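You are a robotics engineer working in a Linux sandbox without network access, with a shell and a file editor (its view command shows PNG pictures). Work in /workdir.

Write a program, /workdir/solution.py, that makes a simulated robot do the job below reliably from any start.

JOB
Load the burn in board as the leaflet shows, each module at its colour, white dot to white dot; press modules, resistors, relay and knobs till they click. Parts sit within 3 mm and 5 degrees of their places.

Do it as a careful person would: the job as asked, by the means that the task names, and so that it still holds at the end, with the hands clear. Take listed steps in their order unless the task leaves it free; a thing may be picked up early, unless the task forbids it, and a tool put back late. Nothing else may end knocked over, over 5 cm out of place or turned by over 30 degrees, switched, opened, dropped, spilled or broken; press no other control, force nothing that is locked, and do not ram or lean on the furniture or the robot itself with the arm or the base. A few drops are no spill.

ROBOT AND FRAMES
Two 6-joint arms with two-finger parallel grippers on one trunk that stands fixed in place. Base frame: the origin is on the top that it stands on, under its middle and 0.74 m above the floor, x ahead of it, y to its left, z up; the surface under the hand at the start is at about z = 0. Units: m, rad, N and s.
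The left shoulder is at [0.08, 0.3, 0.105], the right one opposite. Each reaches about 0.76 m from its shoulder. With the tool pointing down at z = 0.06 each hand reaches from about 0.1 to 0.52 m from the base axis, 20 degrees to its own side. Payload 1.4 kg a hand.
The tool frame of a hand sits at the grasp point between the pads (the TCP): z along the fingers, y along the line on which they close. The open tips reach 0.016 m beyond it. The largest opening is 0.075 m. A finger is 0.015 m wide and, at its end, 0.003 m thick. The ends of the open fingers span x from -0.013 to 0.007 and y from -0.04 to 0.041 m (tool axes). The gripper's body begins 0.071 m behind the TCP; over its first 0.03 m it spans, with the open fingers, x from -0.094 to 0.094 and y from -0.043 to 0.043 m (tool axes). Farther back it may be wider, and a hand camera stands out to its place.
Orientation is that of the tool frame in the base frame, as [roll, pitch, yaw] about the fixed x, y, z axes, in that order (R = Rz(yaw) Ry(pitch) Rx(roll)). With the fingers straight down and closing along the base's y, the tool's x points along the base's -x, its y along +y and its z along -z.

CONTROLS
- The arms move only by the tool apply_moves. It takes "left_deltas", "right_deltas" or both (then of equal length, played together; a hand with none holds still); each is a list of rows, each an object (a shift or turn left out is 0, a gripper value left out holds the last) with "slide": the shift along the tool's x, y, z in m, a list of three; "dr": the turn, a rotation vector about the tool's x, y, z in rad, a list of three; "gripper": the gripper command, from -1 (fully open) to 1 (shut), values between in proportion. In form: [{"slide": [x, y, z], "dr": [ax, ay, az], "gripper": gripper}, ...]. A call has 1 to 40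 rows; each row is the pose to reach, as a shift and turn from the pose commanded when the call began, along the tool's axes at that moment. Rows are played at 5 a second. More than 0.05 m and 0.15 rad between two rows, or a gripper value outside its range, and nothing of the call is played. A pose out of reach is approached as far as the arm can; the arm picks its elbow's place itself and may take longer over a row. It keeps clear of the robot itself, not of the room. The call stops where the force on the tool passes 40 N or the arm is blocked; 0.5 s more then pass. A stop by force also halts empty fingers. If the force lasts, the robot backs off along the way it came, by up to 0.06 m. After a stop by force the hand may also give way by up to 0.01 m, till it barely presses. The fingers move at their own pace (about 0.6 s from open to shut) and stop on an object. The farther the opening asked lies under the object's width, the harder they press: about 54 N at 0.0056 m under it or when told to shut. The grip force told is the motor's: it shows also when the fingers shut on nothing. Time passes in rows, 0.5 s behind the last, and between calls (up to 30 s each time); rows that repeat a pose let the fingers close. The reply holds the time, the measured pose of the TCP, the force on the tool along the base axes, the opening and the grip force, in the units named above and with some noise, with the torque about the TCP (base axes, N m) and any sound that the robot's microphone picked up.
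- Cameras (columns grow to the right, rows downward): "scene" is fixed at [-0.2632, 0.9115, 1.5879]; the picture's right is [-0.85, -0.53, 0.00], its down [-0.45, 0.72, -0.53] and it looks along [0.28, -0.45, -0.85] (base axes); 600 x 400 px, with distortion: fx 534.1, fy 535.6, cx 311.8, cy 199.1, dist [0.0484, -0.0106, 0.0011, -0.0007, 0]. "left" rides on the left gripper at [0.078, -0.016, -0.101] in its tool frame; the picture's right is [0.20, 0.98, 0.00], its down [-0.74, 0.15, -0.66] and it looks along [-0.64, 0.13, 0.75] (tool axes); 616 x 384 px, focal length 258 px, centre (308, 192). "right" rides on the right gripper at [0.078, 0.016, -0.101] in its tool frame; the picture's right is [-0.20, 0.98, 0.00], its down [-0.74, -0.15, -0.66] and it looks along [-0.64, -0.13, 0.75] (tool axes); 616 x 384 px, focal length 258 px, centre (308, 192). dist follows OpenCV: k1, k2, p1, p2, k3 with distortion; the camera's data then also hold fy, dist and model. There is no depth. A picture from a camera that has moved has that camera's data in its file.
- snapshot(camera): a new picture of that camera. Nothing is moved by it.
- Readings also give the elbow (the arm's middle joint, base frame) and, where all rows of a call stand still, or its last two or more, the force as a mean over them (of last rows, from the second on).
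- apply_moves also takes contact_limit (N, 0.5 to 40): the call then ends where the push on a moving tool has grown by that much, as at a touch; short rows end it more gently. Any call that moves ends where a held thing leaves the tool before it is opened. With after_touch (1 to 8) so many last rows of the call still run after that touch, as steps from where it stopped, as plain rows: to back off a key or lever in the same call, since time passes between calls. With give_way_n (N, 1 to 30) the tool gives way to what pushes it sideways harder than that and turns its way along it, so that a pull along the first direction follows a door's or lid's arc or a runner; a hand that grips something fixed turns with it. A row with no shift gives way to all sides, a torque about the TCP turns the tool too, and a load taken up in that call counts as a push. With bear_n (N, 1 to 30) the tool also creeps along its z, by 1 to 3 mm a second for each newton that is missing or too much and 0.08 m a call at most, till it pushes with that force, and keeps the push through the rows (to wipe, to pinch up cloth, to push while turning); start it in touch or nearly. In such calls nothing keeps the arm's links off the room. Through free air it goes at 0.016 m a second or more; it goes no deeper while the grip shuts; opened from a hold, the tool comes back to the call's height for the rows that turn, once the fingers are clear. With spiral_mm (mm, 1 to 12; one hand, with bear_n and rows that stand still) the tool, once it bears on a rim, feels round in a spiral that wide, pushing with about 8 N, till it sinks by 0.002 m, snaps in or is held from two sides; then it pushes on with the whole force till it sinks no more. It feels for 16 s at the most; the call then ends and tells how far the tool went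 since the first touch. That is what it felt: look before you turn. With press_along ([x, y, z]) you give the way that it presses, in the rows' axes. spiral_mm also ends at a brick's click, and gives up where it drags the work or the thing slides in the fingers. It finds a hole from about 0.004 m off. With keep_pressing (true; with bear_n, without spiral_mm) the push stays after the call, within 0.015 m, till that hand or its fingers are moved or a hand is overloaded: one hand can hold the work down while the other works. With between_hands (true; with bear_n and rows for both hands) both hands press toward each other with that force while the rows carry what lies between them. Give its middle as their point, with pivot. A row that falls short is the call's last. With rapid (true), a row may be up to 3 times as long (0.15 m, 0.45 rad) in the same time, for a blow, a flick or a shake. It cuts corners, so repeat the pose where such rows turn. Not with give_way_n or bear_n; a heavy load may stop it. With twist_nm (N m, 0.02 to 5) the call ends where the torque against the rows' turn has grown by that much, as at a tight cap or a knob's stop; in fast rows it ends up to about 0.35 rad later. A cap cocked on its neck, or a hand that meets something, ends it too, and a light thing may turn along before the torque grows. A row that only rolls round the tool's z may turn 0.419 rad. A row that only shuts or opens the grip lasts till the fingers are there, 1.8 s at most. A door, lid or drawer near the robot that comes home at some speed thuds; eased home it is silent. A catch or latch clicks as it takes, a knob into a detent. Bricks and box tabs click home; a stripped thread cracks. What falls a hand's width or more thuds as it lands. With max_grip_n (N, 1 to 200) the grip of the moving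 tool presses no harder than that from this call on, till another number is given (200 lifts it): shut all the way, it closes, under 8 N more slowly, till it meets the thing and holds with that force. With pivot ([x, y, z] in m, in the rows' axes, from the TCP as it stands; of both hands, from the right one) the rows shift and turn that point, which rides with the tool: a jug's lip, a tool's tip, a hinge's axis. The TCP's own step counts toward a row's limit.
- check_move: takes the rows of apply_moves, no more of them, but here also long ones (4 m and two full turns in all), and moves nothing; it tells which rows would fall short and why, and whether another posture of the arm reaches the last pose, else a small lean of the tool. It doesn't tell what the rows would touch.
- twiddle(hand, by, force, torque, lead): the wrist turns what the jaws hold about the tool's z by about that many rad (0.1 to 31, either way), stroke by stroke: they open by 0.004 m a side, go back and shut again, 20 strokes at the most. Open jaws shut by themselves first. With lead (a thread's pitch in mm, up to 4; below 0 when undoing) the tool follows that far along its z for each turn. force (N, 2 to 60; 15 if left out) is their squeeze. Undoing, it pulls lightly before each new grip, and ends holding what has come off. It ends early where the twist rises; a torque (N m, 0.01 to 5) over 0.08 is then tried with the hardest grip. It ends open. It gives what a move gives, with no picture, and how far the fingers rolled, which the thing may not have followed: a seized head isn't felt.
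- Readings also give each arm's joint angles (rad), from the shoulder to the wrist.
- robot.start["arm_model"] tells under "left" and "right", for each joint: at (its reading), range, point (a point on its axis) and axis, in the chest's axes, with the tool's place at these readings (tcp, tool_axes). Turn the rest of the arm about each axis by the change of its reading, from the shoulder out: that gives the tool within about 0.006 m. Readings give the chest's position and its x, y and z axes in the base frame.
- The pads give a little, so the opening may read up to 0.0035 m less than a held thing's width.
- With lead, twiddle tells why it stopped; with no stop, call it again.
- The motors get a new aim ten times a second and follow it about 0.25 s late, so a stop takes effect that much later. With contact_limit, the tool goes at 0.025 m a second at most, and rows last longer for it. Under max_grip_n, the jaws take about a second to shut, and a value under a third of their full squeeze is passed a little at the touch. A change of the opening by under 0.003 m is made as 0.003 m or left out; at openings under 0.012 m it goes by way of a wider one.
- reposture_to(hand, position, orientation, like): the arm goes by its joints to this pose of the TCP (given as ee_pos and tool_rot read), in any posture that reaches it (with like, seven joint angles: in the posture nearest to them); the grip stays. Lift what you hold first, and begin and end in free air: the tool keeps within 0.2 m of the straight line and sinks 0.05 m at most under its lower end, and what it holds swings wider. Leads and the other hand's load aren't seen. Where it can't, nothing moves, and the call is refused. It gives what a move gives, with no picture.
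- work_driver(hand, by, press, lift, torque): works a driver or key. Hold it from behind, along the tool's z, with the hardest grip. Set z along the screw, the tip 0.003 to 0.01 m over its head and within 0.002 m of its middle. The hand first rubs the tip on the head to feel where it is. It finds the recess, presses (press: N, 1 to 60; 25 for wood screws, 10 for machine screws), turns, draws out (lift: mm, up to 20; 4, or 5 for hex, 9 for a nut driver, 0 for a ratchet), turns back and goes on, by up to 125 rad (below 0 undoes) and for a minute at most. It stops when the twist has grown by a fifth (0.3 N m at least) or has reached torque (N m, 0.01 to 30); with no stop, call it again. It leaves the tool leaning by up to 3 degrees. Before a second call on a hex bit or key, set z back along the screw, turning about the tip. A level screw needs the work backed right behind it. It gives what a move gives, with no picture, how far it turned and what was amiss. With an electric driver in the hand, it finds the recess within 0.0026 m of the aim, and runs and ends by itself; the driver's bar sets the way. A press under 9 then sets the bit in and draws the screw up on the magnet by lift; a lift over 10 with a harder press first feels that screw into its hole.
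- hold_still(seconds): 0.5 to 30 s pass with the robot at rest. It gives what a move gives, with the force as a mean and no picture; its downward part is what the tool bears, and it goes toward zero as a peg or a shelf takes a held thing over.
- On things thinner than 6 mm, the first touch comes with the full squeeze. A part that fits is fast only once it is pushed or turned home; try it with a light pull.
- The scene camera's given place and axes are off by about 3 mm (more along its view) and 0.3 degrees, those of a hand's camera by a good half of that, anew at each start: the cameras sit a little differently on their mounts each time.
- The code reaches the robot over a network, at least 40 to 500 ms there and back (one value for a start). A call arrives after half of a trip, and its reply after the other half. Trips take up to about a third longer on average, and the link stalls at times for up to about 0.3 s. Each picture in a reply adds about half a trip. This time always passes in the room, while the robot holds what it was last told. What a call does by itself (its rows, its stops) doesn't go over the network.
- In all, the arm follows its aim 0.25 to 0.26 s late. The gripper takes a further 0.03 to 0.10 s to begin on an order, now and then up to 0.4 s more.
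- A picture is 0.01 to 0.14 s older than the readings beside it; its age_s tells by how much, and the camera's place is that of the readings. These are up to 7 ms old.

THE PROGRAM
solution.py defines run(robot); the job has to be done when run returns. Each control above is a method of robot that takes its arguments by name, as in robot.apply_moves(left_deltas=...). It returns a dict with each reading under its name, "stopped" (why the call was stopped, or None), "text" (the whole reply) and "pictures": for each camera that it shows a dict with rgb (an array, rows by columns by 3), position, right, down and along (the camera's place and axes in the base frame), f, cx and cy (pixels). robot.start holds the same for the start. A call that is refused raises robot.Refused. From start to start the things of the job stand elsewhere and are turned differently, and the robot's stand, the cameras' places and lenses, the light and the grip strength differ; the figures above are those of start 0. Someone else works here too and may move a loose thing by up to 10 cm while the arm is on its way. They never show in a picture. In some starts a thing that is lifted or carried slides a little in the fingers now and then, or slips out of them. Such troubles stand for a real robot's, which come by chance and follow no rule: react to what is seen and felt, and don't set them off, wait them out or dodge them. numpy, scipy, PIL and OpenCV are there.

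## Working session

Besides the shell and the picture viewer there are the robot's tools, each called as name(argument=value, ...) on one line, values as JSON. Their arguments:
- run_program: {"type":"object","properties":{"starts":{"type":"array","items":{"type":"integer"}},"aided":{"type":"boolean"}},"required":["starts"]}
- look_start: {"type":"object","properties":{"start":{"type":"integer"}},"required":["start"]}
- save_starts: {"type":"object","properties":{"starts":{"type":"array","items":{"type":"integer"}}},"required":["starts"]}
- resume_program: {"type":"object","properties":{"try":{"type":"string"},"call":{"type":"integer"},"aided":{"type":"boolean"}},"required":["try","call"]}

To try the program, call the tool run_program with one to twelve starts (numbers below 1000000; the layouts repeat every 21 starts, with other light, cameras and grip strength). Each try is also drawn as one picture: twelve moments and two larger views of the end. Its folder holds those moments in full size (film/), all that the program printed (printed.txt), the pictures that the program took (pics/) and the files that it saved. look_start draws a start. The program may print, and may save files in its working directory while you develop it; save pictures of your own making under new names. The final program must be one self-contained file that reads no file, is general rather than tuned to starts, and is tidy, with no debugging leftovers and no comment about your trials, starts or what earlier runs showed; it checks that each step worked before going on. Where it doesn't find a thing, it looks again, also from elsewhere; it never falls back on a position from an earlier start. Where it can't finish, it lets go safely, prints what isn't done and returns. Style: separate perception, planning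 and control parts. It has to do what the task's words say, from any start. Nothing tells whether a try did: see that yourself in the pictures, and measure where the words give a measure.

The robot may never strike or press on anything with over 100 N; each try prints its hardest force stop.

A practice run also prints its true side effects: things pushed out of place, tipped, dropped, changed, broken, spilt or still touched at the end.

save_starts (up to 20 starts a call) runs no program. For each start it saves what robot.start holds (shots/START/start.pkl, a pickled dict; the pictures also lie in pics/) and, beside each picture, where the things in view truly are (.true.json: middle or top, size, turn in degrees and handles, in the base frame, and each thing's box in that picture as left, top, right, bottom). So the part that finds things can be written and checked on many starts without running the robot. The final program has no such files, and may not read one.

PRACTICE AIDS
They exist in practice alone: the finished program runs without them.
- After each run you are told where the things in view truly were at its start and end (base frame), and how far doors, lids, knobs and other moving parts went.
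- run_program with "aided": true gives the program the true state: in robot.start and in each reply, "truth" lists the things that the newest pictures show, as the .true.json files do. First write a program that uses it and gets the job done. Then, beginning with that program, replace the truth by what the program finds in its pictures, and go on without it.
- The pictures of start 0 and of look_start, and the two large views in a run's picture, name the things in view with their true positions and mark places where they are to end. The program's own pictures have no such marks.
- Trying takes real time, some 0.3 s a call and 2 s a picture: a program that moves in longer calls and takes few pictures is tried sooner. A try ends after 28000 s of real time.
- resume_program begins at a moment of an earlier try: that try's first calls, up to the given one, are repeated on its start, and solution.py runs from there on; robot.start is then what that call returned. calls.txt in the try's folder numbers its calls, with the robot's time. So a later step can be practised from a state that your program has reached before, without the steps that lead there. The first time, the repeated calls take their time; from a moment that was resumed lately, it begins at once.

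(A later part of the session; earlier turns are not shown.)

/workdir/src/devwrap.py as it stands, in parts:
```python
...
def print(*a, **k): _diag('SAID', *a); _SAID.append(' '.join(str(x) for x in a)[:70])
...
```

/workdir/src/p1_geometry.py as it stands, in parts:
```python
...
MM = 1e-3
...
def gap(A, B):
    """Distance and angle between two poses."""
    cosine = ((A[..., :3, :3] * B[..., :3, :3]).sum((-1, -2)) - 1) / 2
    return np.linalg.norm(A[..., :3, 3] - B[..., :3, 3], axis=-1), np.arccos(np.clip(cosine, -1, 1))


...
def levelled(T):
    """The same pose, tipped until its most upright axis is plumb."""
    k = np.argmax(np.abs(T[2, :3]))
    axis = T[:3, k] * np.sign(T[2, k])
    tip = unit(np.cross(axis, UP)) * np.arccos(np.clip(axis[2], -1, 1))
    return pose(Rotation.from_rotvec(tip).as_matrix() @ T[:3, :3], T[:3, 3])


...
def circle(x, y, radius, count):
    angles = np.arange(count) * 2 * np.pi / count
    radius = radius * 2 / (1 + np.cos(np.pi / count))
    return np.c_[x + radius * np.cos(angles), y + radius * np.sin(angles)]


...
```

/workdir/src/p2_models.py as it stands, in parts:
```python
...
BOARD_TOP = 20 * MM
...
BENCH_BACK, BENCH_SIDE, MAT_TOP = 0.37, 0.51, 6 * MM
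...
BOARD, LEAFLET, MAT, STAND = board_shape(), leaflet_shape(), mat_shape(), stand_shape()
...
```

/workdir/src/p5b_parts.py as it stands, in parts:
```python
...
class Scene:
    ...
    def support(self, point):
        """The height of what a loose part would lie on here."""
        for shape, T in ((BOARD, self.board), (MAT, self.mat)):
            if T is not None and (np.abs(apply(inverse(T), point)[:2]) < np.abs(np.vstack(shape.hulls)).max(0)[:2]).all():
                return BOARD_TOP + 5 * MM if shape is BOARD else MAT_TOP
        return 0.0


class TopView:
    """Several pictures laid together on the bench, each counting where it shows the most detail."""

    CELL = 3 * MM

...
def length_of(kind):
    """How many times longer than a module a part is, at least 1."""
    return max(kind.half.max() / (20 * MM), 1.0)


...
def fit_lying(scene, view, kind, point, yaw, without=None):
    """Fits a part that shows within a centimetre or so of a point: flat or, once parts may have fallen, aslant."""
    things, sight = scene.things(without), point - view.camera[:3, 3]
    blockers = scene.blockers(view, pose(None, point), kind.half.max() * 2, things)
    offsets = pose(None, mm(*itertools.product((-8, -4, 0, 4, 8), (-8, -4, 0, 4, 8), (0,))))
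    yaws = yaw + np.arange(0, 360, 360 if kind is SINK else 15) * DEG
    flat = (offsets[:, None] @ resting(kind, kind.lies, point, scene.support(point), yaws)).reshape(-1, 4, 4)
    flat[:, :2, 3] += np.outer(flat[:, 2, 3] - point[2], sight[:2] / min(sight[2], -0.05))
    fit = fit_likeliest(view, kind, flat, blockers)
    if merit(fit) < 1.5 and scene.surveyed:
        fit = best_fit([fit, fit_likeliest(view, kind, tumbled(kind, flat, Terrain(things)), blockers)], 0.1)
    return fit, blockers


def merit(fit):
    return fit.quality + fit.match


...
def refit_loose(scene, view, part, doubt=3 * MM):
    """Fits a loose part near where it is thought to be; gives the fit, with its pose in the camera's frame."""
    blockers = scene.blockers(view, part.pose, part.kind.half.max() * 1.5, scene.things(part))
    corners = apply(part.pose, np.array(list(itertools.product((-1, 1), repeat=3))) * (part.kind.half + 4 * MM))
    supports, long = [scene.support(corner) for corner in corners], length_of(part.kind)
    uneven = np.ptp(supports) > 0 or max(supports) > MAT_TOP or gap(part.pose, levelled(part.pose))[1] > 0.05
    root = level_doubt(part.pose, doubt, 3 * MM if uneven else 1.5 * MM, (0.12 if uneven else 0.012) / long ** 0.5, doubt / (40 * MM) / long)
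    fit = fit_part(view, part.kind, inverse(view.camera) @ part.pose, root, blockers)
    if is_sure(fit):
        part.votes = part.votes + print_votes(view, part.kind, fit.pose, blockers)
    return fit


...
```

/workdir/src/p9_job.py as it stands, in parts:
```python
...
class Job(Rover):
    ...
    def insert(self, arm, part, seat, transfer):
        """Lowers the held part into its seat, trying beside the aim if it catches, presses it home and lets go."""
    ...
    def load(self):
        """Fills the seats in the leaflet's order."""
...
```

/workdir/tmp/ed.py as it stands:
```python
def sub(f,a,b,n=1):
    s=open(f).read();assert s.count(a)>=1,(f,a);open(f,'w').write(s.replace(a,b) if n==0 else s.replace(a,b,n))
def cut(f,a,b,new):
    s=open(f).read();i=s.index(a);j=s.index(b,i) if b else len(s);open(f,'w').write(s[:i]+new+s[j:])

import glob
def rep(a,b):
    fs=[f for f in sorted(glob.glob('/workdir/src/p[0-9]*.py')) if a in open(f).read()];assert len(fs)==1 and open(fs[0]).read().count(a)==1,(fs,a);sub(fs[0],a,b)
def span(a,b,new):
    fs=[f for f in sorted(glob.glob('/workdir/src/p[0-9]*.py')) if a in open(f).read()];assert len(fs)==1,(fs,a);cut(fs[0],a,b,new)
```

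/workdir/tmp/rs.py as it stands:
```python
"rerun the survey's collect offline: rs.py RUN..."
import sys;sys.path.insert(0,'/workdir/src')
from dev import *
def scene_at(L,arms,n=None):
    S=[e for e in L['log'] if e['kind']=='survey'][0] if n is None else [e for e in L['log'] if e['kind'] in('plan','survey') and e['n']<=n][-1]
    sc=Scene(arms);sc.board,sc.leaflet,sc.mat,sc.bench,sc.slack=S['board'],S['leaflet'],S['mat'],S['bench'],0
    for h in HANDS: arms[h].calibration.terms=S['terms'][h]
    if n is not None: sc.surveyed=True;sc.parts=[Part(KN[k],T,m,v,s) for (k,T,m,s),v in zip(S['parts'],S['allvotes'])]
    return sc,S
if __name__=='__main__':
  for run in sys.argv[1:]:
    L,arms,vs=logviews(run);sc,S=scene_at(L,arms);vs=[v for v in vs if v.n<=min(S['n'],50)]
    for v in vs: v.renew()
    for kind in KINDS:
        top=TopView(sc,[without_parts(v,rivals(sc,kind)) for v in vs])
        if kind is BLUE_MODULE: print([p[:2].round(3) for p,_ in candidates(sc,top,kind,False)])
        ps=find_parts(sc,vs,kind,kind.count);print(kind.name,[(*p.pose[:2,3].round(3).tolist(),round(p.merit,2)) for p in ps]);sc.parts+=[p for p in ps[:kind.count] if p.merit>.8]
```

```bash
cd /workdir; cat src/p6_paths.py src/devwrap.py; cat tmp/rs3.py; cat tmp/said.sh
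```

```text
# ======================================================================================
# Planning: clearance, routes and places to look from
# ======================================================================================

@lru_cache(maxsize=None)
def hand_points(hand, opening_mm):
    """Points on the fingers' ends, and points on the rest of the hand with its camera."""
    tip_a, root_a, base_a, tip_b, root_b, base_b, body = hand_shape(opening_mm).hulls
    camera = apply(CAMERA_MOUNT[hand], mm(*itertools.product((-21, 21), (-21, 21), (-23, 2))))
    ends = np.vstack([surface_points(tip, 4 * MM) for tip in (tip_a, tip_b)])
    rest = [surface_points(solid, 13 * MM) for solid in (root_a, base_a, root_b, base_b, body, camera)]
    return ends, np.vstack(rest)


# Room to keep, in mm: beside and above the fingers' ends, then beside and above the rest of the hand.
GRAZING, TIGHT, ROOMY, FREE = (0, 0.3, 2, 0), (2, 1, 6, 3), (6, 4, 12, 8), (16, 15, 20, 18)
# The room that a route keeps from some distance after its start and before its end; the second will do at a pinch.
ROUTE_ROOMS = (((0.006, TIGHT), (0.018, ROOMY), (0.04, FREE)), ((0.02, TIGHT), (0.06, ROOMY)))
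LOWEST_FLIGHT = 38 * MM


@dataclass
class Outfit:
    """What an arm moves about: its hand at an opening and the points, in the tool's frame, of what it holds."""
    calibration: Calibration
    opening: float = WIDEST
    load: np.ndarray = field(default_factory=lambda: np.zeros((0, 3)))

    def clears(self, terrain, angles, room, tools=None):
        """For a stack of joint angles: whether they are allowed and leave this room."""
        hand = self.calibration.hand
        good = (joint_room(angles) > 0.01) & (body_room(hand, angles) > 0)
        tools = self.calibration.tool(angles) if tools is None else tools
        ends, rest = hand_points(hand, round(self.opening / MM))
        joints = chain(hand, angles)[1]
        wrist = np.stack([joints[:, 3], joints[:, 4], (joints[:, 2] + joints[:, 3] * 2) / 3,
                          (joints[:, 2] * 2 + joints[:, 3]) / 3, (tools @ (-0.044, 0, -0.12, 1))[:, :3]], axis=1)
        good[good] = terrain.clears(wrist[good], 44, 40)
        good[good] = terrain.clears(apply(tools[good], np.vstack([ends, self.load])), *room[:2])
        good[good] = terrain.clears(apply(tools[good], rest), *room[2:])
        return good


def effort(angles):
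    """A measure of how long a change of the joint angles takes."""
    return np.linalg.norm(angles * (1.3, 1.3, 1.0, 0.7, 0.7, 0.6), axis=-1)


def joint_line(a, b, step=0.02):
    return np.linspace(a, b, int(effort(b - a) / step) + 2)


def tool_line(calibration, start, end, step=2 * MM):
    """Joint angles along the straight way between two tool poses."""
    distance, angle = gap(start, end)
    return calibration.angles(between(start, end, np.linspace(0, 1, int(max(distance, angle * 0.15) / step) + 2)))


def raised(calibration, angles):
    """Poses above the given one, some drawn in as well, each tipped no more than the wrist needs."""
    tool = calibration.tool(angles)
    frame = pose(turn(2, angles[0])[:3, :3], tool[:3, 3])
    options = [angles]
    for lift, back in [(0.02, 0), (0.04, 0), (0.07, 0), (0.11, 0), (0.16, 0), (0.05, 0.06), (0.1, 0.12), (0.15, 0.2)]:
        tips = np.array([0, 8, -8, 16, -16, 24, 32, 45]) * DEG
        solved = calibration.angles(frame @ shift(-back, 0, lift) @ turn(1, -tips) @ inverse(frame) @ tool)
        options += list(solved[joint_room(solved) > 0.03][:1])
    return options


def plan_route(terrain, outfit, start, goal):
    """A short clear way between two sets of joint angles, closely spaced, or None."""
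    calibration, corners = outfit.calibration, mm((0, -40, 15), (0, 40, 15), (-94, 0, -60), (94, 0, -90))
    ends = [apply(calibration.tool(a), corners) for a in (start, goal)]
    lowest = np.vstack([mm((0, 0, 15)), outfit.load])

    def is_clear(a, b, rooms):
        line = joint_line(a, b)
        tools = calibration.tool(line)
        away = np.minimum(*(np.linalg.norm(apply(tools, corners) - end, axis=2).max(1) for end in ends))
        zone = np.searchsorted([distance for distance, _ in rooms], away) - 1
        return ((apply(tools[away > 0.06], lowest)[..., 2] > LOWEST_FLIGHT).all()
                and all(outfit.clears(terrain, line[zone == k], room, tools[zone == k]).all() for k, (_, room) in enumerate(rooms)))

    def price(route):
        return effort(np.diff(route, axis=0)).sum() + calibration.dislike(np.linspace(route[1:-2], route[2:-1], 12)).mean() * 10

    if not np.isfinite(goal).all():
        return None
    for rooms in ROUTE_ROOMS:
        firsts = [a for a in raised(calibration, start) if is_clear(start, a, rooms)]
        lasts = [b for b in raised(calibration, goal) if is_clear(b, goal, rooms)]
        routes = [np.array([start, a, b, goal]) for a in firsts for b in lasts]
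        routes += [np.array([start, a, np.r_[(a[0] + b[0]) / 2, via, 0, (a[5] + b[5]) / 2], b, goal])
                   for a in firsts[::2] for b in lasts[::2] for via in ((0.1, 1.2, 1.2), (-0.4, 1.8, 1.2))]
        for route in sorted(routes, key=price):
            if all(is_clear(a, b, rooms) for a, b in zip(route[1:-2], route[2:-1])):
                return np.vstack([joint_line(a, b) for a, b in zip(route, route[1:])])
    return None


class Lookouts:
    """Postures of one arm from which its camera looks down on the bench."""

    def __init__(self, hand, view):
        rng = np.random.default_rng(1)
        angles = rng.uniform((-1.5, -0.7, 0.6, 0.3, -0.8, -1.95), (1.5, 1.2, 2.3, 1.45, 0.8, 1.95), (60000, 6))
        tools = chain(hand, angles)[0]
        cameras = tools @ CAMERA_MOUNT[hand]
        x, y, z = tools[:, :3, 3].T
        good = (z > 0.06) & (z < 0.33) & (x > 0.1) & (y * SIDE[hand] > -0.08) & (y * SIDE[hand] < 0.56)
        good &= (tools[:, 2, 2] < -0.6) & (cameras[:, 2, 2] < -0.45)
        self.angles = angles[good][:2500]
        self.view = view
        self.zone = cv2.erode(view.free, np.ones((21, 21)))

    def detail(self, calibration, points, normal=UP):
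        """Pixels per mm with which each posture sees each point of a face; 0 where it does not."""
        cameras = calibration.tool(self.angles) @ CAMERA_MOUNT[calibration.hand]
        local = apply(inverse(cameras), points).astype(np.float32)
        distance = np.linalg.norm(local, axis=2)
        facing = -np.einsum("vpi,vi->vp", local, normal @ cameras[:, :3, :3]) / distance
        shown = sample(self.zone, self.view.pixels(local)) * (local[..., 2] > 0.05) * (facing > 0.45)
        return shown * self.view.focal[0] * MM / distance * np.sqrt(np.maximum(facing, 0))


# ---- development logging (not part of the final program) ----
import pickle as _pickle, time as _time, traceback as _tb, builtins as _bi
_LOG = []; _OUT = []; _SAID = []
def _note(kind, **k): _LOG.append(dict(kind=kind, **k))
def _diag(*a): _OUT.append('%d ' % _R.n + ' '.join(str(x) for x in a))
def print(*a, **k): _diag('SAID', *a); _SAID.append(' '.join(str(x) for x in a)[:70])
class _Robot:
    def __init__(s, r): s._r = r; s.start = r.start; s.Refused = r.Refused; s.n = 0; s.t = 0; s.pics = 0
    def __getattr__(s, name):
        f = getattr(s._r, name)
        def call(**k):
            s.n += 1
            try: r = f(**k)
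            except s.Refused as e:
                _diag('   REFUSED', name, e); _note('refused', name=name, args=k, text=str(e)); raise
            c = {a: b for a, b in r.items() if a not in ('pictures',)}
            c['pictures'] = {a: dict(p, rgb=cv2.imencode('.png', p['rgb'])[1]) for a, p in (r.get('pictures') or {}).items()}
            if 'left_ee_pos' in r: s.last = r
            s.pics += len(c['pictures']); s.t = r.get('time_s', s.t)
            odd = {a: b for a, b in r.items() if not a.startswith(('left_', 'right_', 'chest', 'time', 'text', 'truth', 'pictures', 'taken', 'left joints allow', 'right joints allow', 'stops so far', 'stopped in')) and b}
            if odd and odd != {'heard': 'snap'}: _diag('   call', name, str(odd)[:260])
            _note('call', name=name, args=k, reply=c, n=s.n)
            return r
        return call
_run = run
_snapshot = Arm.snapshot
def _snap(arm):
    v = _snapshot(arm); v.n = arm.robot.n
    _note('view', n=v.n, hand=v.hand, angles=v.angles, sense=v.sense, opening=v.opening, mount=v.mount, gain=arm.gain, by=_tb.extract_stack()[-3].name, terms=arm.calibration.terms.copy())
    return v
Arm.snapshot = _snap
_send = Arm.send
def _sendlog(arm, commands, *a, **k):
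    before = dict(angles=arm.angles.copy(), command=arm.command.copy(), sense=arm.sense.copy())
    try: _send(arm, commands, *a, **k)
    finally: _note('send', n=arm.robot.n, hand=arm.hand, before=before, commands=np.array(commands), angles=arm.angles.copy(), force=_R.last[arm.hand + '_ft_force'], by=_tb.extract_stack()[-2].name, tool=arm.tool, opening=arm.opening)
Arm.send = _sendlog
_FITS = []
def _watch(name):
    f = globals()[name]
    def g(*a, **k):
        r = f(*a, **k)
        v = [x for x in a if isinstance(x, View)][0]
        kind = [x.name if isinstance(x, Kind) else x.kind.name for x in a if isinstance(x, (Kind, Part))]
        _note('fit', f=name, n=v.n, what=kind and kind[0], pose=r.pose, quality=r.quality, match=r.match, count=r.count, camera=v.camera)
        _FITS.append('%s%.2f%+.1f' % (name.split('_')[1][0], r.quality, r.match) if name != 'fit_loaded_board' else 'B%.2f/%d' % (r.quality, r.count))
        return r
    globals()[name] = g
for _n in ('refit_loose', 'fit_held', 'fit_loaded_board', 'fit_seated'): _watch(_n)
def _state(job):
    s = job.scene
    return dict(board=s.board, leaflet=s.leaflet, mat=s.mat, bench=s.bench, parts=[(p.kind.name, p.pose, p.merit, p.seated) for p in s.parts], allvotes=[p.votes for p in s.parts],
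                terms={h: a.calibration.terms.copy() for h, a in job.arms.items()}, angles={h: a.angles for h, a in job.arms.items()}, shunned={h: list(a.calibration.shunned) for h, a in job.arms.items()})
_plan = Job.plan
def _planlog(job, part, seat, *a):
    t = _plan(job, part, seat, *a)
    _note('plan', n=_R.n, seat=seat and seat.name, seatpose=seat and seat.pose, transfer=t and dict(vars(t)), votes=part.votes, part=job.scene.parts.index(part), **_state(job))
    if t is None: _diag('  no plan', part.kind.name, part.pose[:3, 3].round(3))
    return t
Job.plan = _planlog
def _tilt(T): return '%.0f' % (np.arccos(np.clip(-T[2, 2], -1, 1)) / DEG)
_STAT = dict(moves=0, tries=0, taps=0, searches=0)
def _wrap(cls, name, text):
    f = getattr(cls, name)
    def g(job, *a, **k):
        n = _R.n; r = None
        try:
            r = f(job, *a, **k); return r
        finally:
            s = text(job, r, n, *a)
            if s: _diag(s, *_FITS[-8:]); _FITS.clear()
    setattr(cls, name, g)
def _count(k): _STAT[k] += 1; return ''
_wrap(Job, 'pick', lambda j, r, n, arm, part, seen, t: _count('moves') + ' pick %s %s at %.3f %.3f %.3f tilt %s>%s w%.0f cost %.1f final %d' % (part.kind.name, arm.hand, *seen[:3, 3], _tilt(t.source @ t.grip), _tilt(t.target @ t.grip), t.width / MM, t.cost, t.final))
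_wrap(Job, 'set_down', lambda j, r, n, arm, part, t: '  down at %.3f %.3f' % tuple(t.target[:2, 3]))
_wrap(Job, 'line_up', lambda j, r, n, arm, part, held, in_board, foot: _count('tries') + '  lined up' + ('' if r is None else ' held moved %.1fmm %.1fdeg, board off %.1fmm' % (gap(held, r[0])[0] / MM, gap(held, r[0])[1] / DEG, gap(j.scene.board @ in_board, r[1] @ in_board)[0] / MM)))
_wrap(Arm, 'press', lambda a, r, n, *x: '  pressed %d steps' % (_R.n - n - 1))
_wrap(Job, 'confirm', lambda j, r, n, arm, part, seat, clicked: '%s: clicked %d home %d' % (seat.name, clicked, part.seated))
_wrap(Job, 'tap', lambda j, r, n, *a: _count('taps') + '  tap %s' % r)
_wrap(Rover, 'search', lambda j, r, n, kind, *a: _count('searches') + '  search %s -> %d' % (kind.name, j.count(kind)))
_wrap(Rover, 'survey', lambda j, r, n: _note('survey', n=_R.n, **_state(j)) or 'survey %d parts, least merit %.2f' % (len(j.scene.parts), min([p.merit for p in j.scene.parts] + [9])))
def run(robot):
    global _R
    np.set_printoptions(precision=3, suppress=True, linewidth=200)
    _R = _Robot(robot); t = _time.process_time()
    try: _run(_R)
    except Exception: _bi.print(_tb.format_exc()[-600:]); raise
    finally:
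        _bi.print('calls', _R.n, 'pics', _R.pics, 'sim %.0f' % _R.t, 'cpu %.0f' % (_time.process_time() - t), _STAT, 'said', len(_SAID), _SAID[:3], _SAID[3:][-1:])
        open('diag.txt', 'w').write('\n'.join(_OUT) + '\n')
        _pickle.dump(dict(start=robot.start, log=_LOG), open('log.pkl', 'wb'))
_wrap(Rover, 'notice_newcomers', lambda j, r, n, *a: r and '  NEWCOMER %s %s %.2f' % (j.scene.parts[-1].kind.name, j.scene.parts[-1].pose[:3, 3], j.scene.parts[-1].merit))
"true and false merits in surveys"
import sys;sys.path.insert(0,'/workdir/src');sys.path.insert(0,'/workdir/tmp')
from rs import *
for run in sys.argv[1:]:
    f=f'/workdir/tmp/sv_{run}.pkl'
    L,arms,vs=logviews(run,pickle.load(open(f,'rb')));sc,S=scene_at(L,arms);vs=[v for v in vs if v.n<=min(S['n'],52)]
    for v in vs: v.renew()
    out=run[4:]
    for kind in KINDS:
        ps=find_parts(sc,vs,kind,kind.count);sc.parts+=ps;sc.surveyed=True
        fs=[p for p in find_parts(sc,vs,kind,1) if p.merit>1.05];sc.surveyed=False
        old=[T[:3,3] for k,T,m,s in S['parts'] if k==kind.name]
        new=[p for p in ps if min(np.linalg.norm(p.pose[:3,3]-o) for o in old)>.007]
        out+=' | %s %d %.2f'%(kind.name[:4],len(ps),min([p.merit for p in ps]+[9]))+''.join(' new%s'%p.pose[:3,3].round(3) for p in new)+''.join(' F%.2f%s'%(p.merit,p.pose[:3,3].round(2)) for p in fs)
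    print(out,flush=True)
#!/bin/bash
for r in "$@"; do echo "== $r $(grep -c 'home 1' runs/$r/diag.txt)"; grep "SAID\|NEWC\|tap \|REFUSED" runs/$r/diag.txt | sed 's/ SAID//; s/ the / /g; s/hybrid //; s/ in fingers and board do not both show/ NOSHOW/; s/ module/M/g; s/resistor/R/g; s/is not where it was/GONE/; s/fell short: stopped in row//; s/(hand on something.*//' | cut -c1-75 | paste -sd'|' ; done
```

```bash
cd /workdir; cat src/p1_geometry.py | head -150; cat src/dev.py
```

```text
"""Loads the burn in board as its leaflet shows.

The order is the leaflet's: resistors, relay, back row of modules, front row, heat sinks, knobs.
The file has four parts: geometry and models, perception, planning, control.
"""
import contextlib
import copy
import itertools
import re
from dataclasses import dataclass, field, replace
from functools import lru_cache

import cv2
import numpy as np
from scipy.optimize import least_squares
from scipy.spatial import ConvexHull
from scipy.spatial.transform import Rotation

MM = 1e-3
DEG = np.pi / 180
HANDS = ("left", "right")
SIDE = {"left": 1, "right": -1}
UP = np.array([0.0, 0.0, 1.0])


# ======================================================================================
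# Geometry: rigid poses as 4 x 4 matrices
# ======================================================================================

def pose(rotation=None, position=(0, 0, 0)):
    rotation = np.eye(3) if rotation is None else rotation
    T = np.tile(np.eye(4), np.broadcast_shapes(np.shape(rotation)[:-2], np.shape(position)[:-1]) + (1, 1))
    T[..., :3, :3], T[..., :3, 3] = rotation, position
    return T


def shift(x=0.0, y=0.0, z=0.0):
    return pose(None, (x, y, z))


def turn(axis, angle):
    """Poses turned about the x (0), y (1) or z (2) axis; the angle may be an array."""
    T = np.tile(np.eye(4), np.shape(angle) + (1, 1))
    i, j = (axis + 1) % 3, (axis + 2) % 3
    T[..., i, i] = T[..., j, j] = np.cos(angle)
    T[..., j, i] = np.sin(angle)
    T[..., i, j] = -T[..., j, i]
    return T


def planar(x, y, yaw, z=0.0):
    return shift(x, y, z) @ turn(2, yaw)


def inverse(T):
    back = T[..., :3, :3].swapaxes(-1, -2)
    return pose(back, -(back @ T[..., :3, 3:])[..., 0])


def apply(T, points):
    """Moves points by a pose, or by each of a stack of poses."""
    return np.asarray(points) @ T[..., :3, :3].swapaxes(-1, -2) + (T[:3, 3] if T.ndim == 2 else T[..., None, :3, 3])


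def from_vector(v):
    """Pose from a shift and a rotation vector."""
    v = np.array(v, float)
    return pose(Rotation.from_rotvec(v[..., 3:]).as_matrix(), v[..., :3])


def to_vector(T):
    return np.concatenate([T[..., :3, 3], Rotation.from_matrix(T[..., :3, :3]).as_rotvec()], axis=-1)


def between(A, B, share):
    """The pose that lies this share of the way from A to B."""
    return A @ from_vector(np.multiply.outer(share, to_vector(inverse(A) @ B)))


def gap(A, B):
    """Distance and angle between two poses."""
    cosine = ((A[..., :3, :3] * B[..., :3, :3]).sum((-1, -2)) - 1) / 2
    return np.linalg.norm(A[..., :3, 3] - B[..., :3, 3], axis=-1), np.arccos(np.clip(cosine, -1, 1))


def adjoint(T):
    """Turns a small move given in T's frame into the same move given in the outer frame."""
    R, (x, y, z) = T[:3, :3], T[:3, 3]
    return np.block([[R, np.array([[0, -z, y], [z, 0, -x], [-y, x, 0]]) @ R], [np.zeros((3, 3)), R]])


def spread(*sigmas):
    """Information matrix of independent errors."""
    return np.diag(1 / np.square(sigmas))


def unit(v):
    v = np.asarray(v, float)
    return v / np.maximum(np.linalg.norm(v, axis=-1, keepdims=True), 1e-12)


def heading(v):
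    return np.arctan2(v[..., 1], v[..., 0])


def levelled(T):
    """The same pose, tipped until its most upright axis is plumb."""
    k = np.argmax(np.abs(T[2, :3]))
    axis = T[:3, k] * np.sign(T[2, k])
    tip = unit(np.cross(axis, UP)) * np.arccos(np.clip(axis[2], -1, 1))
    return pose(Rotation.from_rotvec(tip).as_matrix() @ T[:3, :3], T[:3, 3])


class Shape:
    """A thing's convex solids, which hide and block, and its edges, which show in pictures.

    An edge sample holds a point, a tangent, the normals of the two faces that meet there, the way
    out of the marked area, the sign of the step in brightness that way (0 if unknown), and whether
    it lies on a round face, where it shows only as part of the outline.
    """

    PLANES = 10

    def __init__(self, spacing=2 * MM):
        self.spacing = spacing
        self.hulls = []
        self.planes = np.zeros((0, self.PLANES, 4))
        self.edges = np.zeros((0, 17))
        self.patches = {}

    def solid(self, corners):
        corners = np.asarray(corners, float)
        planes = np.unique(ConvexHull(corners).equations.round(6), axis=0)
        planes = planes[np.arange(self.PLANES) % len(planes)]
        self.hulls.append(corners)
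        self.planes = np.concatenate([self.planes, planes[None]])

    def line(self, a, b, n1, n2=None, out=None, step=0, smooth=False, count=None):
        a, b = np.asarray(a, float), np.asarray(b, float)
        n2 = n1 if n2 is None else n2
        out = unit(np.add(n1, n2)) if out is None else out
        count = count or max(1, int(np.linalg.norm(b - a) / self.spacing))
        points = a + np.outer((np.arange(count) + 0.5) / count, b - a)
        rest = np.r_[unit(b - a), n1, n2, out, step, smooth]
        self.edges = np.vstack([self.edges, np.hstack([points, np.tile(rest, (count, 1))])])

    def block(self, outline, z0, z1):
        """An upright solid whose edges are not used."""
        self.solid([(x, y, z) for x, y in outline[::max(1, len(outline) // 8)] for z in (z0, z1)])

import sys,pickle,cv2,numpy as np,time,glob
sys.path.insert(0,'/workdir/src')
import explib as X
np.set_printoptions(precision=4,suppress=True,linewidth=200)
for _f in sorted(glob.glob('/workdir/src/p[0-9]*.py')): exec(compile(open(_f).read(),_f,'exec'))
KN={k.name:k for k in KINDS}
rot_z=lambda a:turn(2,a)
def snaps(run): return [e for e in pickle.load(open(f'/workdir/runs/{run}/log.pkl','rb')) if e['kind']=='snap']
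def draw(view,items,sc=2,crop=None,gamma=1):
    im=view.picture['rgb'][...,::-1]
    im=(255*(np.clip(im,0,255)/255.)**(1/gamma)).astype(np.uint8)
    im=cv2.resize(im,None,fx=sc,fy=sc,interpolation=cv2.INTER_CUBIC)
    for it in items:
        shape,T=it[:2];col=it[2] if len(it)>2 else (0,255,255)
        e=visible_edges(view,shape,T,it[3] if len(it)>3 else None)
        for u in view.pixels(apply(T,e[:,:3])):
            cv2.circle(im,tuple(int(x) for x in ((u+.5)*sc-.5)*16),8 if sc<4 else 14,col,-1,cv2.LINE_AA,4)
    if crop is not None:
        x,y,w,h=[int(v*sc) for v in crop];P=int(300*sc);im=np.pad(im,((P,P),(P,P),(0,0)))[max(0,P+y-h):P+y+h,max(0,P+x-w):P+x+w]
    return cv2.rotate(im,cv2.ROTATE_180)
def tile(ims,cols,out):
    ims=list(ims);H=max(i.shape[0] for i in ims);W=max(i.shape[1] for i in ims)
    ims=[np.pad(i,((0,H-i.shape[0]),(0,W-i.shape[1]),(0,0))) for i in ims]
    while len(ims)%cols: ims.append(np.zeros_like(ims[0]))
    cv2.imwrite(out,np.vstack([np.hstack(ims[i:i+cols]) for i in range(0,len(ims),cols)]))
def label(im,t):
    im=np.ascontiguousarray(im);cv2.putText(im,t,(3,14),0,.45,(0,0,0),3);cv2.putText(im,t,(3,14),0,.45,(255,255,255),1);return im
def tune(build,P,obs,names=None,reaches=(3,3,2,2,1.5,1.5,1.5),damp=.05,verbose=True):
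    """obs: list of dict(v=view,T=pose,prior=info,anchor=pose or None,arg=extra for build,blockers)"""
    P=dict(P);names=names or list(P)
    for reach in reaches:
        H=np.eye(len(names))*damp;g=np.zeros(len(names));res={};qs=[];cache={}
        for o in obs:
            arg=o.get('arg',())
            if arg not in cache:
                B=build(P,*arg);base=B.edges[:,:3].copy()
                dP=np.stack([(build({**P,n:P[n]+.01},*arg).edges[:,:3]-base)/.01 for n in names],-1)
                B.edges[:,16]=B.edges[:,16]+np.arange(len(base))*100;cache[arg]=B,dP
            B,dP=cache[arg];v=o['v'];anchor=o.setdefault('anchor',o['T'])
            f=fit_edges(v,B,o['T'],o['prior'],o.get('blockers'),reaches=(reach,reach),anchor=anchor);o['T']=T=f.pose;qs.append(f.quality);o['q']=f.quality
            e=visible_edges(v,B,T,o.get('blockers'));idx=(e[:,16]//100).astype(int);tag=(e[:,16]%100).astype(int)
            if len(e)<12: continue
            found,n,st=measure_edges(v,e,T,reach)
            miss=((found-v.pixels(apply(T,e[:,:3])))*n).sum(1)
            w=ramp(st,3,14)/(1+(miss/(.35*reach))**2)**2/(.8*reach)**2
            J=edge_jacobian(v,e[:,:3],n,T);Jp=np.einsum('ni,nik->nk',J[:,:3],dP[idx])
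            A=np.linalg.inv(J.T@(J*w[:,None])+o['prior']);C=Jp.T@(J*w[:,None])
            H+=Jp.T@(Jp*w[:,None])-C@A@C.T;g+=Jp.T@(w*miss)-C@A@(J.T@(w*miss)-o['prior']@to_vector(inverse(anchor)@T))
            for t in set(tag): res.setdefault(t,[]).append(np.c_[miss,st][tag==t])
        for n,x in zip(names,np.linalg.solve(H,g)): P[n]+=x*1.2
    if verbose:
        print('quality',np.round(qs,2));print({n:round(float(x),2) for n,x in P.items()})
        for t,r in sorted(res.items()):
            r=np.vstack(r);print(t,len(r),'med %.2f medabs %.2f strength %.0f'%(np.median(r[:,0]),np.median(abs(r[:,0])),np.median(r[:,1])),end='; ')
        print()
    return P
import os,types
def loadlog(run):
    return pickle.load(open(glob.glob(f'/workdir/runs/{run}/log.pkl')[0],'rb'))
def decode(p): return dict(p,rgb=cv2.imdecode(p['rgb'],1))
def logviews(run,L=None,keep=lambda e:True):
    L=L or loadlog(run);calls={e['n']:e for e in L['log'] if e['kind']=='call'};out=[]
    arms={h:types.SimpleNamespace(hand=h,calibration=Calibration(h),mount=CAMERA_MOUNT[h],gain=np.ones(3)) for h in HANDS}
    for e in L['log']:
        if e['kind']=='view' and keep(e):
            a=arms[e['hand']];a.opening=e['opening'];a.sense=e['sense'];a.mount=e['mount'];a.gain=e.get('gain',np.ones(3));a.calibration.terms=e['terms']
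            r=calls[e['n']]['reply'];v=HandView(decode(r['pictures'][e['hand']]),a,e['angles']);v.n=e['n'];v.truth=r.get('truth');out.append(v);o=HANDS[1-HANDS.index(v.hand)];v.others={o:joint_angles(o,read_pose([calls[k]['reply'] for k in sorted(calls) if k<=e['n'] and o+'_ee_pos' in calls[k]['reply']][-1],o))}
    return L,arms,out
def alltruth(L):
    T={}
    for r in [L['start']]+[e['reply'] for e in L['log'] if e['kind']=='call']:
        for t in r.get('truth') or []: T[t['name'],tuple(np.round(t['centre'],3))]=t
    return list(T.values())
```

```bash
cd /workdir; cp -r src src_bak4; PYTHONPATH=tmp python - <<'E'
from ed import *
rep('''    """Fits a part that shows within a centimetre or so of a point: flat or, once parts may have fallen, aslant."""''',
'''    """Fits a part that shows within a centimetre or so of a point: flat or, on an edge or after a fall, aslant."""''')
rep('''    if merit(fit) < 1.5 and scene.surveyed:
''','''    if merit(fit) < 1.5 and (scene.surveyed or scene.is_uneven(point + np.c_[circle(0, 0, kind.half.max() + 15 * MM, 8), np.zeros(8)])):
''')
rep('''                return BOARD_TOP + 5 * MM if shape is BOARD else MAT_TOP
        return 0.0
''','''                return BOARD_TOP + 5 * MM if shape is BOARD else MAT_TOP
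        return 0.0

    def is_uneven(self, points):
        """Whether a part that spans these points may lie aslant."""
        supports = [self.support(point) for point in points]
        return np.ptp(supports) > 0 or max(supports) > MAT_TOP
''')
rep('''    supports, long = [scene.support(corner) for corner in corners], length_of(part.kind)
    uneven = np.ptp(supports) > 0 or max(supports) > MAT_TOP or gap(part.pose, levelled(part.pose))[1] > 0.05
''','''    uneven, long = scene.is_uneven(corners) or gap(part.pose, levelled(part.pose))[1] > 0.05, length_of(part.kind)
''')
E
grep -n "def circle" -A5 src/p*.py; ls tmp/sv_*; (python tmp/rs3.py 016_start7 015_start6 016_start9 016_start10 016_start11 014_start2 > tmp/o1.txt &  python tmp/rs3.py 016_start8 016_start12 016_start13 016_start14 015_start4 014_start3 > tmp/o2.txt; wait); cat tmp/o1.txt tmp/o2.txt
```

```text
src/p1_geometry.py:201:def circle(x, y, radius, count):
src/p1_geometry.py-202-    angles = np.arange(count) * 2 * np.pi / count
src/p1_geometry.py-203-    radius = radius * 2 / (1 + np.cos(np.pi / count))
src/p1_geometry.py-204-    return np.c_[x + radius * np.cos(angles), y + radius * np.sin(angles)]
src/p1_geometry.py-205-
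src/p1_geometry.py-206-
tmp/sv_008_start0.pkl
tmp/sv_008_start5.pkl
tmp/sv_009_start22.pkl
tmp/sv_009_start23.pkl
tmp/sv_009_start24.pkl
tmp/sv_009_start25.pkl
tmp/sv_009_start27.pkl
tmp/sv_009_start28.pkl
tmp/sv_009_start29.pkl
tmp/sv_009_start30.pkl
tmp/sv_009_start31.pkl
tmp/sv_010_start28.pkl
tmp/sv_010_start32.pkl
tmp/sv_010_start33.pkl
tmp/sv_010_start34.pkl
tmp/sv_010_start35.pkl
tmp/sv_010_start37.pkl
tmp/sv_010_start38.pkl
tmp/sv_010_start39.pkl
tmp/sv_010_start40.pkl
tmp/sv_014_start0.pkl
tmp/sv_014_start1.pkl
tmp/sv_014_start2.pkl
tmp/sv_014_start3.pkl
tmp/sv_015_start4.pkl
tmp/sv_015_start6.pkl
tmp/sv_016_start10.pkl
tmp/sv_016_start11.pkl
tmp/sv_016_start12.pkl
tmp/sv_016_start13.pkl
tmp/sv_016_start14.pkl
tmp/sv_016_start7.pkl
tmp/sv_016_start8.pkl
tmp/sv_016_start9.pkl
start7 | heat 2 1.84 | red  4 1.90 | blue 4 1.84 new[0.182 0.085 0.015] | rela 1 2.20 | resi 4 1.57 F1.13[ 0.16 -0.21  0.03] | knob 4 1.30 F1.14[ 0.31 -0.01  0.03]
start6 | heat 2 1.08 | red  4 1.94 | blue 4 1.77 new[0.14  0.052 0.006] | rela 1 1.96 new[ 0.453 -0.282  0.011] | resi 4 1.68 new[0.483 0.067 0.006] | knob 4 1.41
start9 | heat 2 1.93 | red  4 1.95 | blue 4 1.72 | rela 1 2.13 | resi 4 1.78 | knob 4 1.35 F1.12[0.44 0.06 0.04]
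start10 | heat 2 1.89 | red  4 1.79 new[0.603 0.369 0.009] | blue 4 1.64 | rela 1 1.96 | resi 4 1.73 | knob 4 1.43 F1.20[0.42 0.14 0.04]
start11 | heat 2 1.80 | red  4 1.76 | blue 4 1.76 | rela 1 1.91 | resi 4 1.53 | knob 4 1.61
start2 | heat 2 1.83 | red  4 1.78 | blue 4 1.83 | rela 1 2.21 | resi 4 1.78 | knob 4 1.55 F1.11[0.41 0.02 0.04]
start8 | heat 2 1.84 | red  4 1.68 | blue 4 1.92 | rela 1 2.20 | resi 4 1.63 | knob 4 1.63
start12 | heat 2 1.86 | red  4 1.65 | blue 4 1.86 | rela 1 2.07 | resi 4 1.62 | knob 4 1.46 F1.09[ 0.41 -0.09  0.03]
start13 | heat 2 1.78 | red  4 1.87 | blue 4 1.91 | rela 1 2.11 | resi 4 1.82 new[0.347 0.202 0.012] | knob 4 1.55
start14 | heat 2 1.87 | red  4 1.69 new[0.663 0.245 0.009] | blue 4 1.78 | rela 1 2.12 | resi 4 1.83 | knob 4 1.54 F1.14[0.42 0.03 0.03]
start4 | heat 2 1.81 | red  4 1.70 | blue 4 1.82 | rela 1 2.01 | resi 4 1.64 | knob 4 1.46
start3 | heat 2 1.78 | red  4 1.83 | blue 4 1.70 | rela 1 2.24 | resi 4 1.64 | knob 4 1.51 F1.08[ 0.41 -0.04  0.04]
```

```bash
cd /workdir; cat > tmp/q1.py <<'E'
import sys;sys.path.insert(0,'/workdir/src');sys.path.insert(0,'/workdir/tmp')
from rs import *
for run,names in (('015_start6',('blue','relay','resistor','heat')),('016_start10',('red',)),('016_start14',('red',)),('016_start13',('resistor',)),('016_start7',('blue',))):
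    L=pickle.load(open(f'/workdir/tmp/sv_{run}.pkl','rb'))
    S=[e for e in L['log'] if e['kind']=='survey'][0]
    print(run,S['n'],[(k[:3],T[:3,3].round(3).tolist(),round(m,2)) for k,T,m,s in S['parts'] if k.startswith(names)])
E
python tmp/q1.py; head -12 runs/015_start6/diag.txt
```

```text
015_start6 100 [('hea', [0.114, -0.167, 0.011], 1.93), ('blu', [0.253, 0.126, 0.01], 1.47), ('blu', [0.479, 0.16, 0.015], 1.39), ('blu', [0.42, 0.256, 0.015], 1.28), ('rel', [0.461, -0.285, 0.011], 1.77), ('res', [0.211, 0.061, 0.006], 1.84), ('res', [0.14, 0.055, 0.014], 1.59), ('res', [0.562, 0.301, 0.006], 1.52), ('res', [0.544, 0.362, 0.006], 1.5), ('hea', [0.561, -0.443, 0.011], 1.63)]
016_start10 50 [('red', [0.345, 0.259, 0.015], 1.64), ('red', [0.347, 0.32, 0.015], 1.62), ('red', [0.433, 0.255, 0.015], 1.45), ('red', [0.594, 0.363, 0.009], 1.43)]
016_start14 49 [('red', [0.35, 0.159, 0.015], 1.8), ('red', [0.414, 0.157, 0.015], 1.65), ('red', [0.351, 0.217, 0.015], 1.56), ('red', [0.656, 0.249, 0.011], 0.96)]
016_start13 49 [('res', [0.077, 0.119, 0.006], 1.97), ('res', [0.555, 0.277, 0.006], 1.94), ('res', [0.347, 0.21, 0.012], 1.85), ('res', [0.639, 0.214, 0.006], 1.72)]
016_start7 49 [('blu', [0.385, -0.023, 0.009], 1.76), ('blu', [0.184, 0.173, 0.015], 1.7), ('blu', [0.296, 0.128, 0.015], 1.49), ('blu', [0.181, 0.081, 0.008], 1.3)]
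100   search blue module -> 3 l0.71+0.5 l0.64+0.4 l0.81+0.4 l0.79+0.4 l0.73+0.8 l0.74+0.7 l0.72+0.6 l0.47+0.5
100 survey 18 parts, least merit 1.28
109  pick resistor left at 0.545 0.360 0.006 tilt 40>40 w28 cost 3.7 final 0 l0.61+0.4 l0.69+0.4
114   down at 0.275 0.390 h0.95+0.5
124  pick resistor left at 0.272 0.386 0.018 tilt 10>10 w12 cost 1.5 final 1 l0.48+0.7 l0.62+0.6
137   lined up held moved 2.8mm 0.2deg, board off 1.0mm h0.70-0.1 B0.63/674 h0.66+0.1 B0.64/737 h0.79-0.1 B0.64/629
148   lined up held moved 0.1mm 0.0deg, board off 1.5mm h0.79-0.2 B0.62/606
155   lined up held moved 0.2mm 0.0deg, board off 1.7mm h0.79-0.1 B0.62/611
162   lined up held moved 0.0mm 0.0deg, board off 1.9mm h0.79-0.1 B0.62/617
174   lined up held moved 0.0mm 0.1deg, board off 1.7mm h0.78-0.2 B0.62/615
186   lined up held moved 0.1mm 0.2deg, board off 1.6mm h0.81-0.1 B0.61/601
197   lined up held moved 0.2mm 0.2deg, board off 1.4mm h0.79-0.0 B0.62/615
```

```bash
cd /workdir; grep -n "^[A-Z_]* = Kind\|^class Kind" -A3 src/p2_models.py | head -70; grep -n "SOCKET_\|BOARD_TOP\|POST_" src/p2_models.py | head -20; awk '$1>=140 && $1<=200' runs/016_start10/diag.txt | cut -c1-220
```

```text
91:class Kind:
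92-    """A kind of part. Its frame lies at its middle, with the axes of the board once it is in place.
93-
94-    same_use holds the turns after which it still fits its seat, same_look those that only its print
7:BOARD_TOP = 20 * MM
10:RESISTOR_ROW, RELAY_COLUMN, POST_COLUMN = 72 * MM, 114 * MM, 108 * MM
11:SOCKET_FLOOR, SOCKET_RIM, SOCKET_WALL = 4 * MM, 9 * MM, 3.4 * MM
12:POST_SHOULDER, PIN_TOP = 21 * MM, 37 * MM
34:        outer = np.array([width, depth]) + 2 * SOCKET_WALL
35:        board.prism(rectangle(x, y, *outer), 0, SOCKET_RIM, solid=False)
37:            board.block(rectangle(x + side * (outer[0] - 3 * MM) / 2, y, 3 * MM, outer[1]), 0, SOCKET_RIM)
38:            board.block(rectangle(x, y + side * (outer[1] - 3 * MM) / 2, outer[0], 3 * MM), 0, SOCKET_RIM)
40:                board.mark(rectangle(x + side * contact_x, y + contact_y + step, *mm(4.35, 1.82)), SOCKET_FLOOR, -1)
51:    board.prism(rectangle(*mm(0, 1, 274.9, 188.9)), -BOARD_TOP, -2.9 * MM, foot=False)
53:    for x, y in itertools.product((-POST_COLUMN, POST_COLUMN), ROWS):
55:        board.block(circle(x, y, 5.3 * MM, 8), 0, POST_SHOULDER)
56:        board.block(circle(x, y, 2.9 * MM, 8), POST_SHOULDER, PIN_TOP - 0.3 * MM)
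166:        shape.mark(circle(side * POST_COLUMN, 0, hole, 16), plate, 1)
172:                        spare=lambda points: np.hypot(np.abs(points[:, 0]) - POST_COLUMN, points[:, 1]) < hole + MM)
179:    depth, two_ways = SOCKET_RIM - SOCKET_FLOOR, FACES_UP[:2]
186:            Kind("heat sink", "white", sink, sink_shape(), 2, both_ways, both_ways, single, PIN_TOP - POST_SHOULDER),
140   down at 0.155 0.130 h0.96+0.6
148  pick resistor left at 0.158 0.129 0.014 tilt 10>10 w28 cost 1.4 final 1 l0.88+0.1 l0.89+0.1
159   lined up held moved 0.5mm 2.1deg, board off 1.3mm h0.86+0.1 B0.87/534 h0.81-0.0 B0.82/468
167   pressed 5 steps
170 resistor 2: clicked 0 home 0 B0.88/504 s0.31-0.9
170 SAID resistor 2: the resistor is not home
172 SAID resistor 2: the resistor is not where it was
180  pick resistor left at 0.551 0.426 0.005 tilt 25>25 w28 cost 5.4 final 0 l0.39-0.9 l0.38+0.5 l0.89+0.7 l0.20+0.5 l0.48+0.5
185   down at 0.410 0.365 h0.76-0.0
192  pick resistor left at 0.408 0.364 0.011 tilt 30>50 w28 cost 3.7 final 0 l0.93+1.0
197   down at 0.410 0.365 h0.90-0.2
```

```bash
cd /workdir; tmp/said.sh $(ls runs | grep ^016); cat tmp/st.py
```

```text
== 016_start10 19
88 R 1: R NOSHOW|170 R 2: R is not home|172 R 2: R GONE
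== 016_start11 19
93 R 1: R NOSHOW|257 R 4: fingers did not close on R|265 R 4: R GONE|274 R 4: R GONE|278 R 4: R GONE|287 R 4: R GONE|296 R 4: R GONE|305 R 4: R GONE|378 blueM 1: blueM has slid too far in fingers|596 R 4: R GONE|605 R 4: R GONE|625 R 4: R GONE|629 R 4: R GONE|692 R 4: R is not home
== 016_start12 19
127   tap True|157 R 2: R has slid too far in fingers|196 R 2: R NOSHOW|215 R 2: R NOSHOW|245 R 2: right arm  4 (right hand): arm was blocked |494 redM 1: redM GONE|599 redM 2: left arm  5 (left hand): arm was blocked; commanded pose is now|698   tap True
== 016_start13 19
65 R 1: no clear way for left arm|126   tap True|219 R 4: no R is found within reach|225 R 4: no R is found within reach|231 R 4: R cannot be reached|330   tap True|357 redM 1: redM has slid too far in fingers|427   tap True|471   tap True|523   tap True|565   tap True|573 blueM 4: no clear way for right arm|611 blueM 4: left arm  1 (left hand): arm was blocked |664 redM 4: redM NOSHOW
== 016_start14 19
65   NEWCOMER redM [0.369 0.27  0.015] 1.70 l0.79+1.0|165 R 3: R has slid too far in fingers|270 relay 1: relay GONE|277 relay 1: relay GONE|423 redM 2: redM GONE
== 016_start7 19
164 R 3: left arm  3 (left hand): arm was blocked; commanded pose is now me|386   tap True
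== 016_start8 19
215 R 3: R NOSHOW|410 blueM 2: blueM has slid too far in fingers|539   tap True
== 016_start9 19
144 R 3: R GONE|164 R 3: right arm fell short: row 1 (row 1: arm would meet robot's body; s|188 R 3: R has slid too far in fingers|212 R 3: R NOSHOW|530 blueM 4: left arm cannot reach there|690 knob 2: knob GONE
"standing heights at the 5 N probe, and what followed"
import sys;sys.path.insert(0,'/workdir/src')
from dev import *
import collections
R=collections.defaultdict(list)
for run in sys.argv[1:]:
    L=loadlog(run);V={e['n']:e for e in L['log'] if e['kind']=='view'};H=B=None;C={e['n']:e for e in L['log'] if e['kind']=='call'};S=[e for e in L['log'] if e['kind']=='send'];idx={id(e):i for i,e in enumerate(S)}
    for e in L['log']:
        if e['kind']=='plan' and e['transfer']: P=e
        if e['kind']=='fit' and e['f']=='fit_held': H=V[e['n']]['mount']@e['pose'];w=e['what']
        if e['kind']=='fit' and e['f']=='fit_loaded_board': B=e['camera']@e['pose']
        if e['kind']=='send' and e['by']=='ease_to' and S[idx[id(e)]-1]['by']=='follow' and H is not None and B is not None:
            inb=inverse(P['board'])@P['transfer']['target'];M=inverse(B)@e['tool']@H;f=apply(inverse(inb),inb[:3,3]-KN[w].half[2]*UP);z=(apply(M,f)-apply(inb,f))[2]/MM
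            i=idx[id(e)];k=0
            while i+k+1<len(S) and S[i+k+1]['by']=='ease_to': k+=1
            cl=[j for j in range(-1,k+1) if 'snap' in str(C[S[i+j]['n']]['reply'].get('heard'))]
            R[w.split()[-1]+(' w%.0f'%(P['transfer']['width']/MM) if w=='resistor' else '')].append((z,'c%d'%cl[0] if cl else '-' if k<2 else 'X'))
for w,r in R.items(): print(w,' '.join('%.1f%s'%x for x in sorted(r)))
```

```bash
cd /workdir; python tmp/st.py $(ls runs | grep ^016) | cut -c1-1500; sed -n 176,200p src/p2_models.py
```

```text
resistor w12 -2.2c2 -2.0c2 -1.9X -1.6c0 -1.2c3 -0.9X -0.8c2 -0.7X -0.7c2 -0.7c2 -0.3X 0.1c2 1.2c2 1.9X 2.4c2 3.8- 5.9- 19.4c0
resistor w28 -2.4c2 -2.3X -1.6c3 -1.2c2 -0.8c2 -0.8c1 -0.7c2 -0.5X -0.5c1 -0.4c1 -0.4c2 -0.1c2 0.1c2 0.2c2 0.6c2 0.7c2 0.7X 1.0c3 1.2c2 1.8X 1.8X 2.5- 17.8c2
relay -0.6c3 -0.5c2 -0.1c2 0.0c3 0.5c2 0.6c5 0.6c2 0.9c1
module -2.5c0 -1.7X -0.8c2 -0.7c3 -0.7c2 -0.7X -0.7c2 -0.7c2 -0.6X -0.5c2 -0.5c2 -0.4c2 -0.4c3 -0.3c2 -0.3c3 -0.3c5 -0.3c2 -0.2c2 -0.2c2 -0.1c2 -0.1c2 -0.0c2 0.0c1 0.0c2 0.0X 0.1c2 0.1X 0.1c1 0.1c3 0.1c2 0.2c3 0.3c2 0.3c2 0.4c2 0.4c2 0.5c2 0.6c1 0.6c2 0.6c2 0.6c2 0.6c2 0.6c2 0.7c2 0.7c3 0.7c2 0.8X 0.8c3 0.8c1 0.8c2 0.8c2 0.8c6 0.9c2 0.9c2 0.9c2 1.0c1 1.0c2 1.1c2 1.2c2 1.2c2 1.3c2 1.3X 1.3c2 1.8c3 2.2c1 2.5c2 2.5X 3.3- 3.7- 5.4c1 8.7c1 10.7c0 10.9c1 11.4c1 11.4c1 12.1c1 12.5c1
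sink -1.9- -1.8- -1.8- -1.7- -1.4- -1.4- -1.2- -1.1- -1.1- -1.0- -0.8- -0.7- -0.6- -0.1- -0.1- -0.1- 11.3- 11.4- 12.3- 12.3- 12.4- 12.4- 12.5- 12.6- 12.7- 12.8- 12.9- 12.9- 13.1- 13.3- 13.3- 13.4- 13.5- 13.8- 13.9- 14.6-
knob -0.9c1 -0.8c1 -0.6c1 -0.6c1 -0.5c1 -0.5c1 -0.4c1 -0.4c1 -0.2c1 -0.0c0 -0.0c1 0.0c1 0.1c1 0.2c1 0.2c1 0.5c1 0.5c1 0.6c1 0.6c1 0.6c1 0.8c1 0.8c1 0.8c1 0.9c1 1.0c1 1.1c0 1.1c1 1.1c1 1.1c1 1.3c1 2.1c1 2.8c0 7.4- 7.5- 7.8- 7.8- 8.5- 8.5- 8.5- 9.1- 9.2- 9.3- 9.9- 10.1- 10.8- 11.0-
def part_kinds():
    single, both_ways, round_about = (turn(2, np.arange(n) * 2 * np.pi / n).round(12) for n in (1, 2, 24))
    resistor, relay, module, knob, sink = mm((14, 6, 14), (11, 11, 16), (13, 20, 8.5), (8, 8, 9), (118, 15, 10.5))
    depth, two_ways = SOCKET_RIM - SOCKET_FLOOR, FACES_UP[:2]
    return (Kind("resistor", "white", resistor, plain_shape("white", resistor), 4, both_ways, box_turns(resistor), two_ways,
                 depth, Lettering("5W 47R", shift(*mm(0, -6, 4.2)) @ turn(0, np.pi / 2), mm(10.5, 2))),
            Kind("relay", "yellow", relay, plain_shape("yellow", relay), 1, single, box_turns(relay), two_ways,
                 depth, Lettering("RELAY", shift(z=16 * MM), mm(8, 1.85))),
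            Kind("red module", "red", module, module_shape("red"), 4, single, single, FACES_UP, depth),
            Kind("blue module", "blue", module, module_shape("blue"), 4, single, single, FACES_UP, depth),
            Kind("heat sink", "white", sink, sink_shape(), 2, both_ways, both_ways, single, PIN_TOP - POST_SHOULDER),
            Kind("knob", "black", knob, knob_shape(), 4, round_about, round_about, two_ways, 11 * MM))


@lru_cache(maxsize=None)
def part_points(kind):
    return np.vstack([surface_points(corners, 6 * MM) for corners in kind.shape.hulls])


def stand_shape():
    """The robot's own mast and bases."""
    shape = Shape()
    shape.block(circle(0.015, 0, 0.055, 8), 0, 0.09)
    shape.block(circle(0.01, 0, 0.035, 8), 0, 0.6)
    for side in (-1, 1):
```

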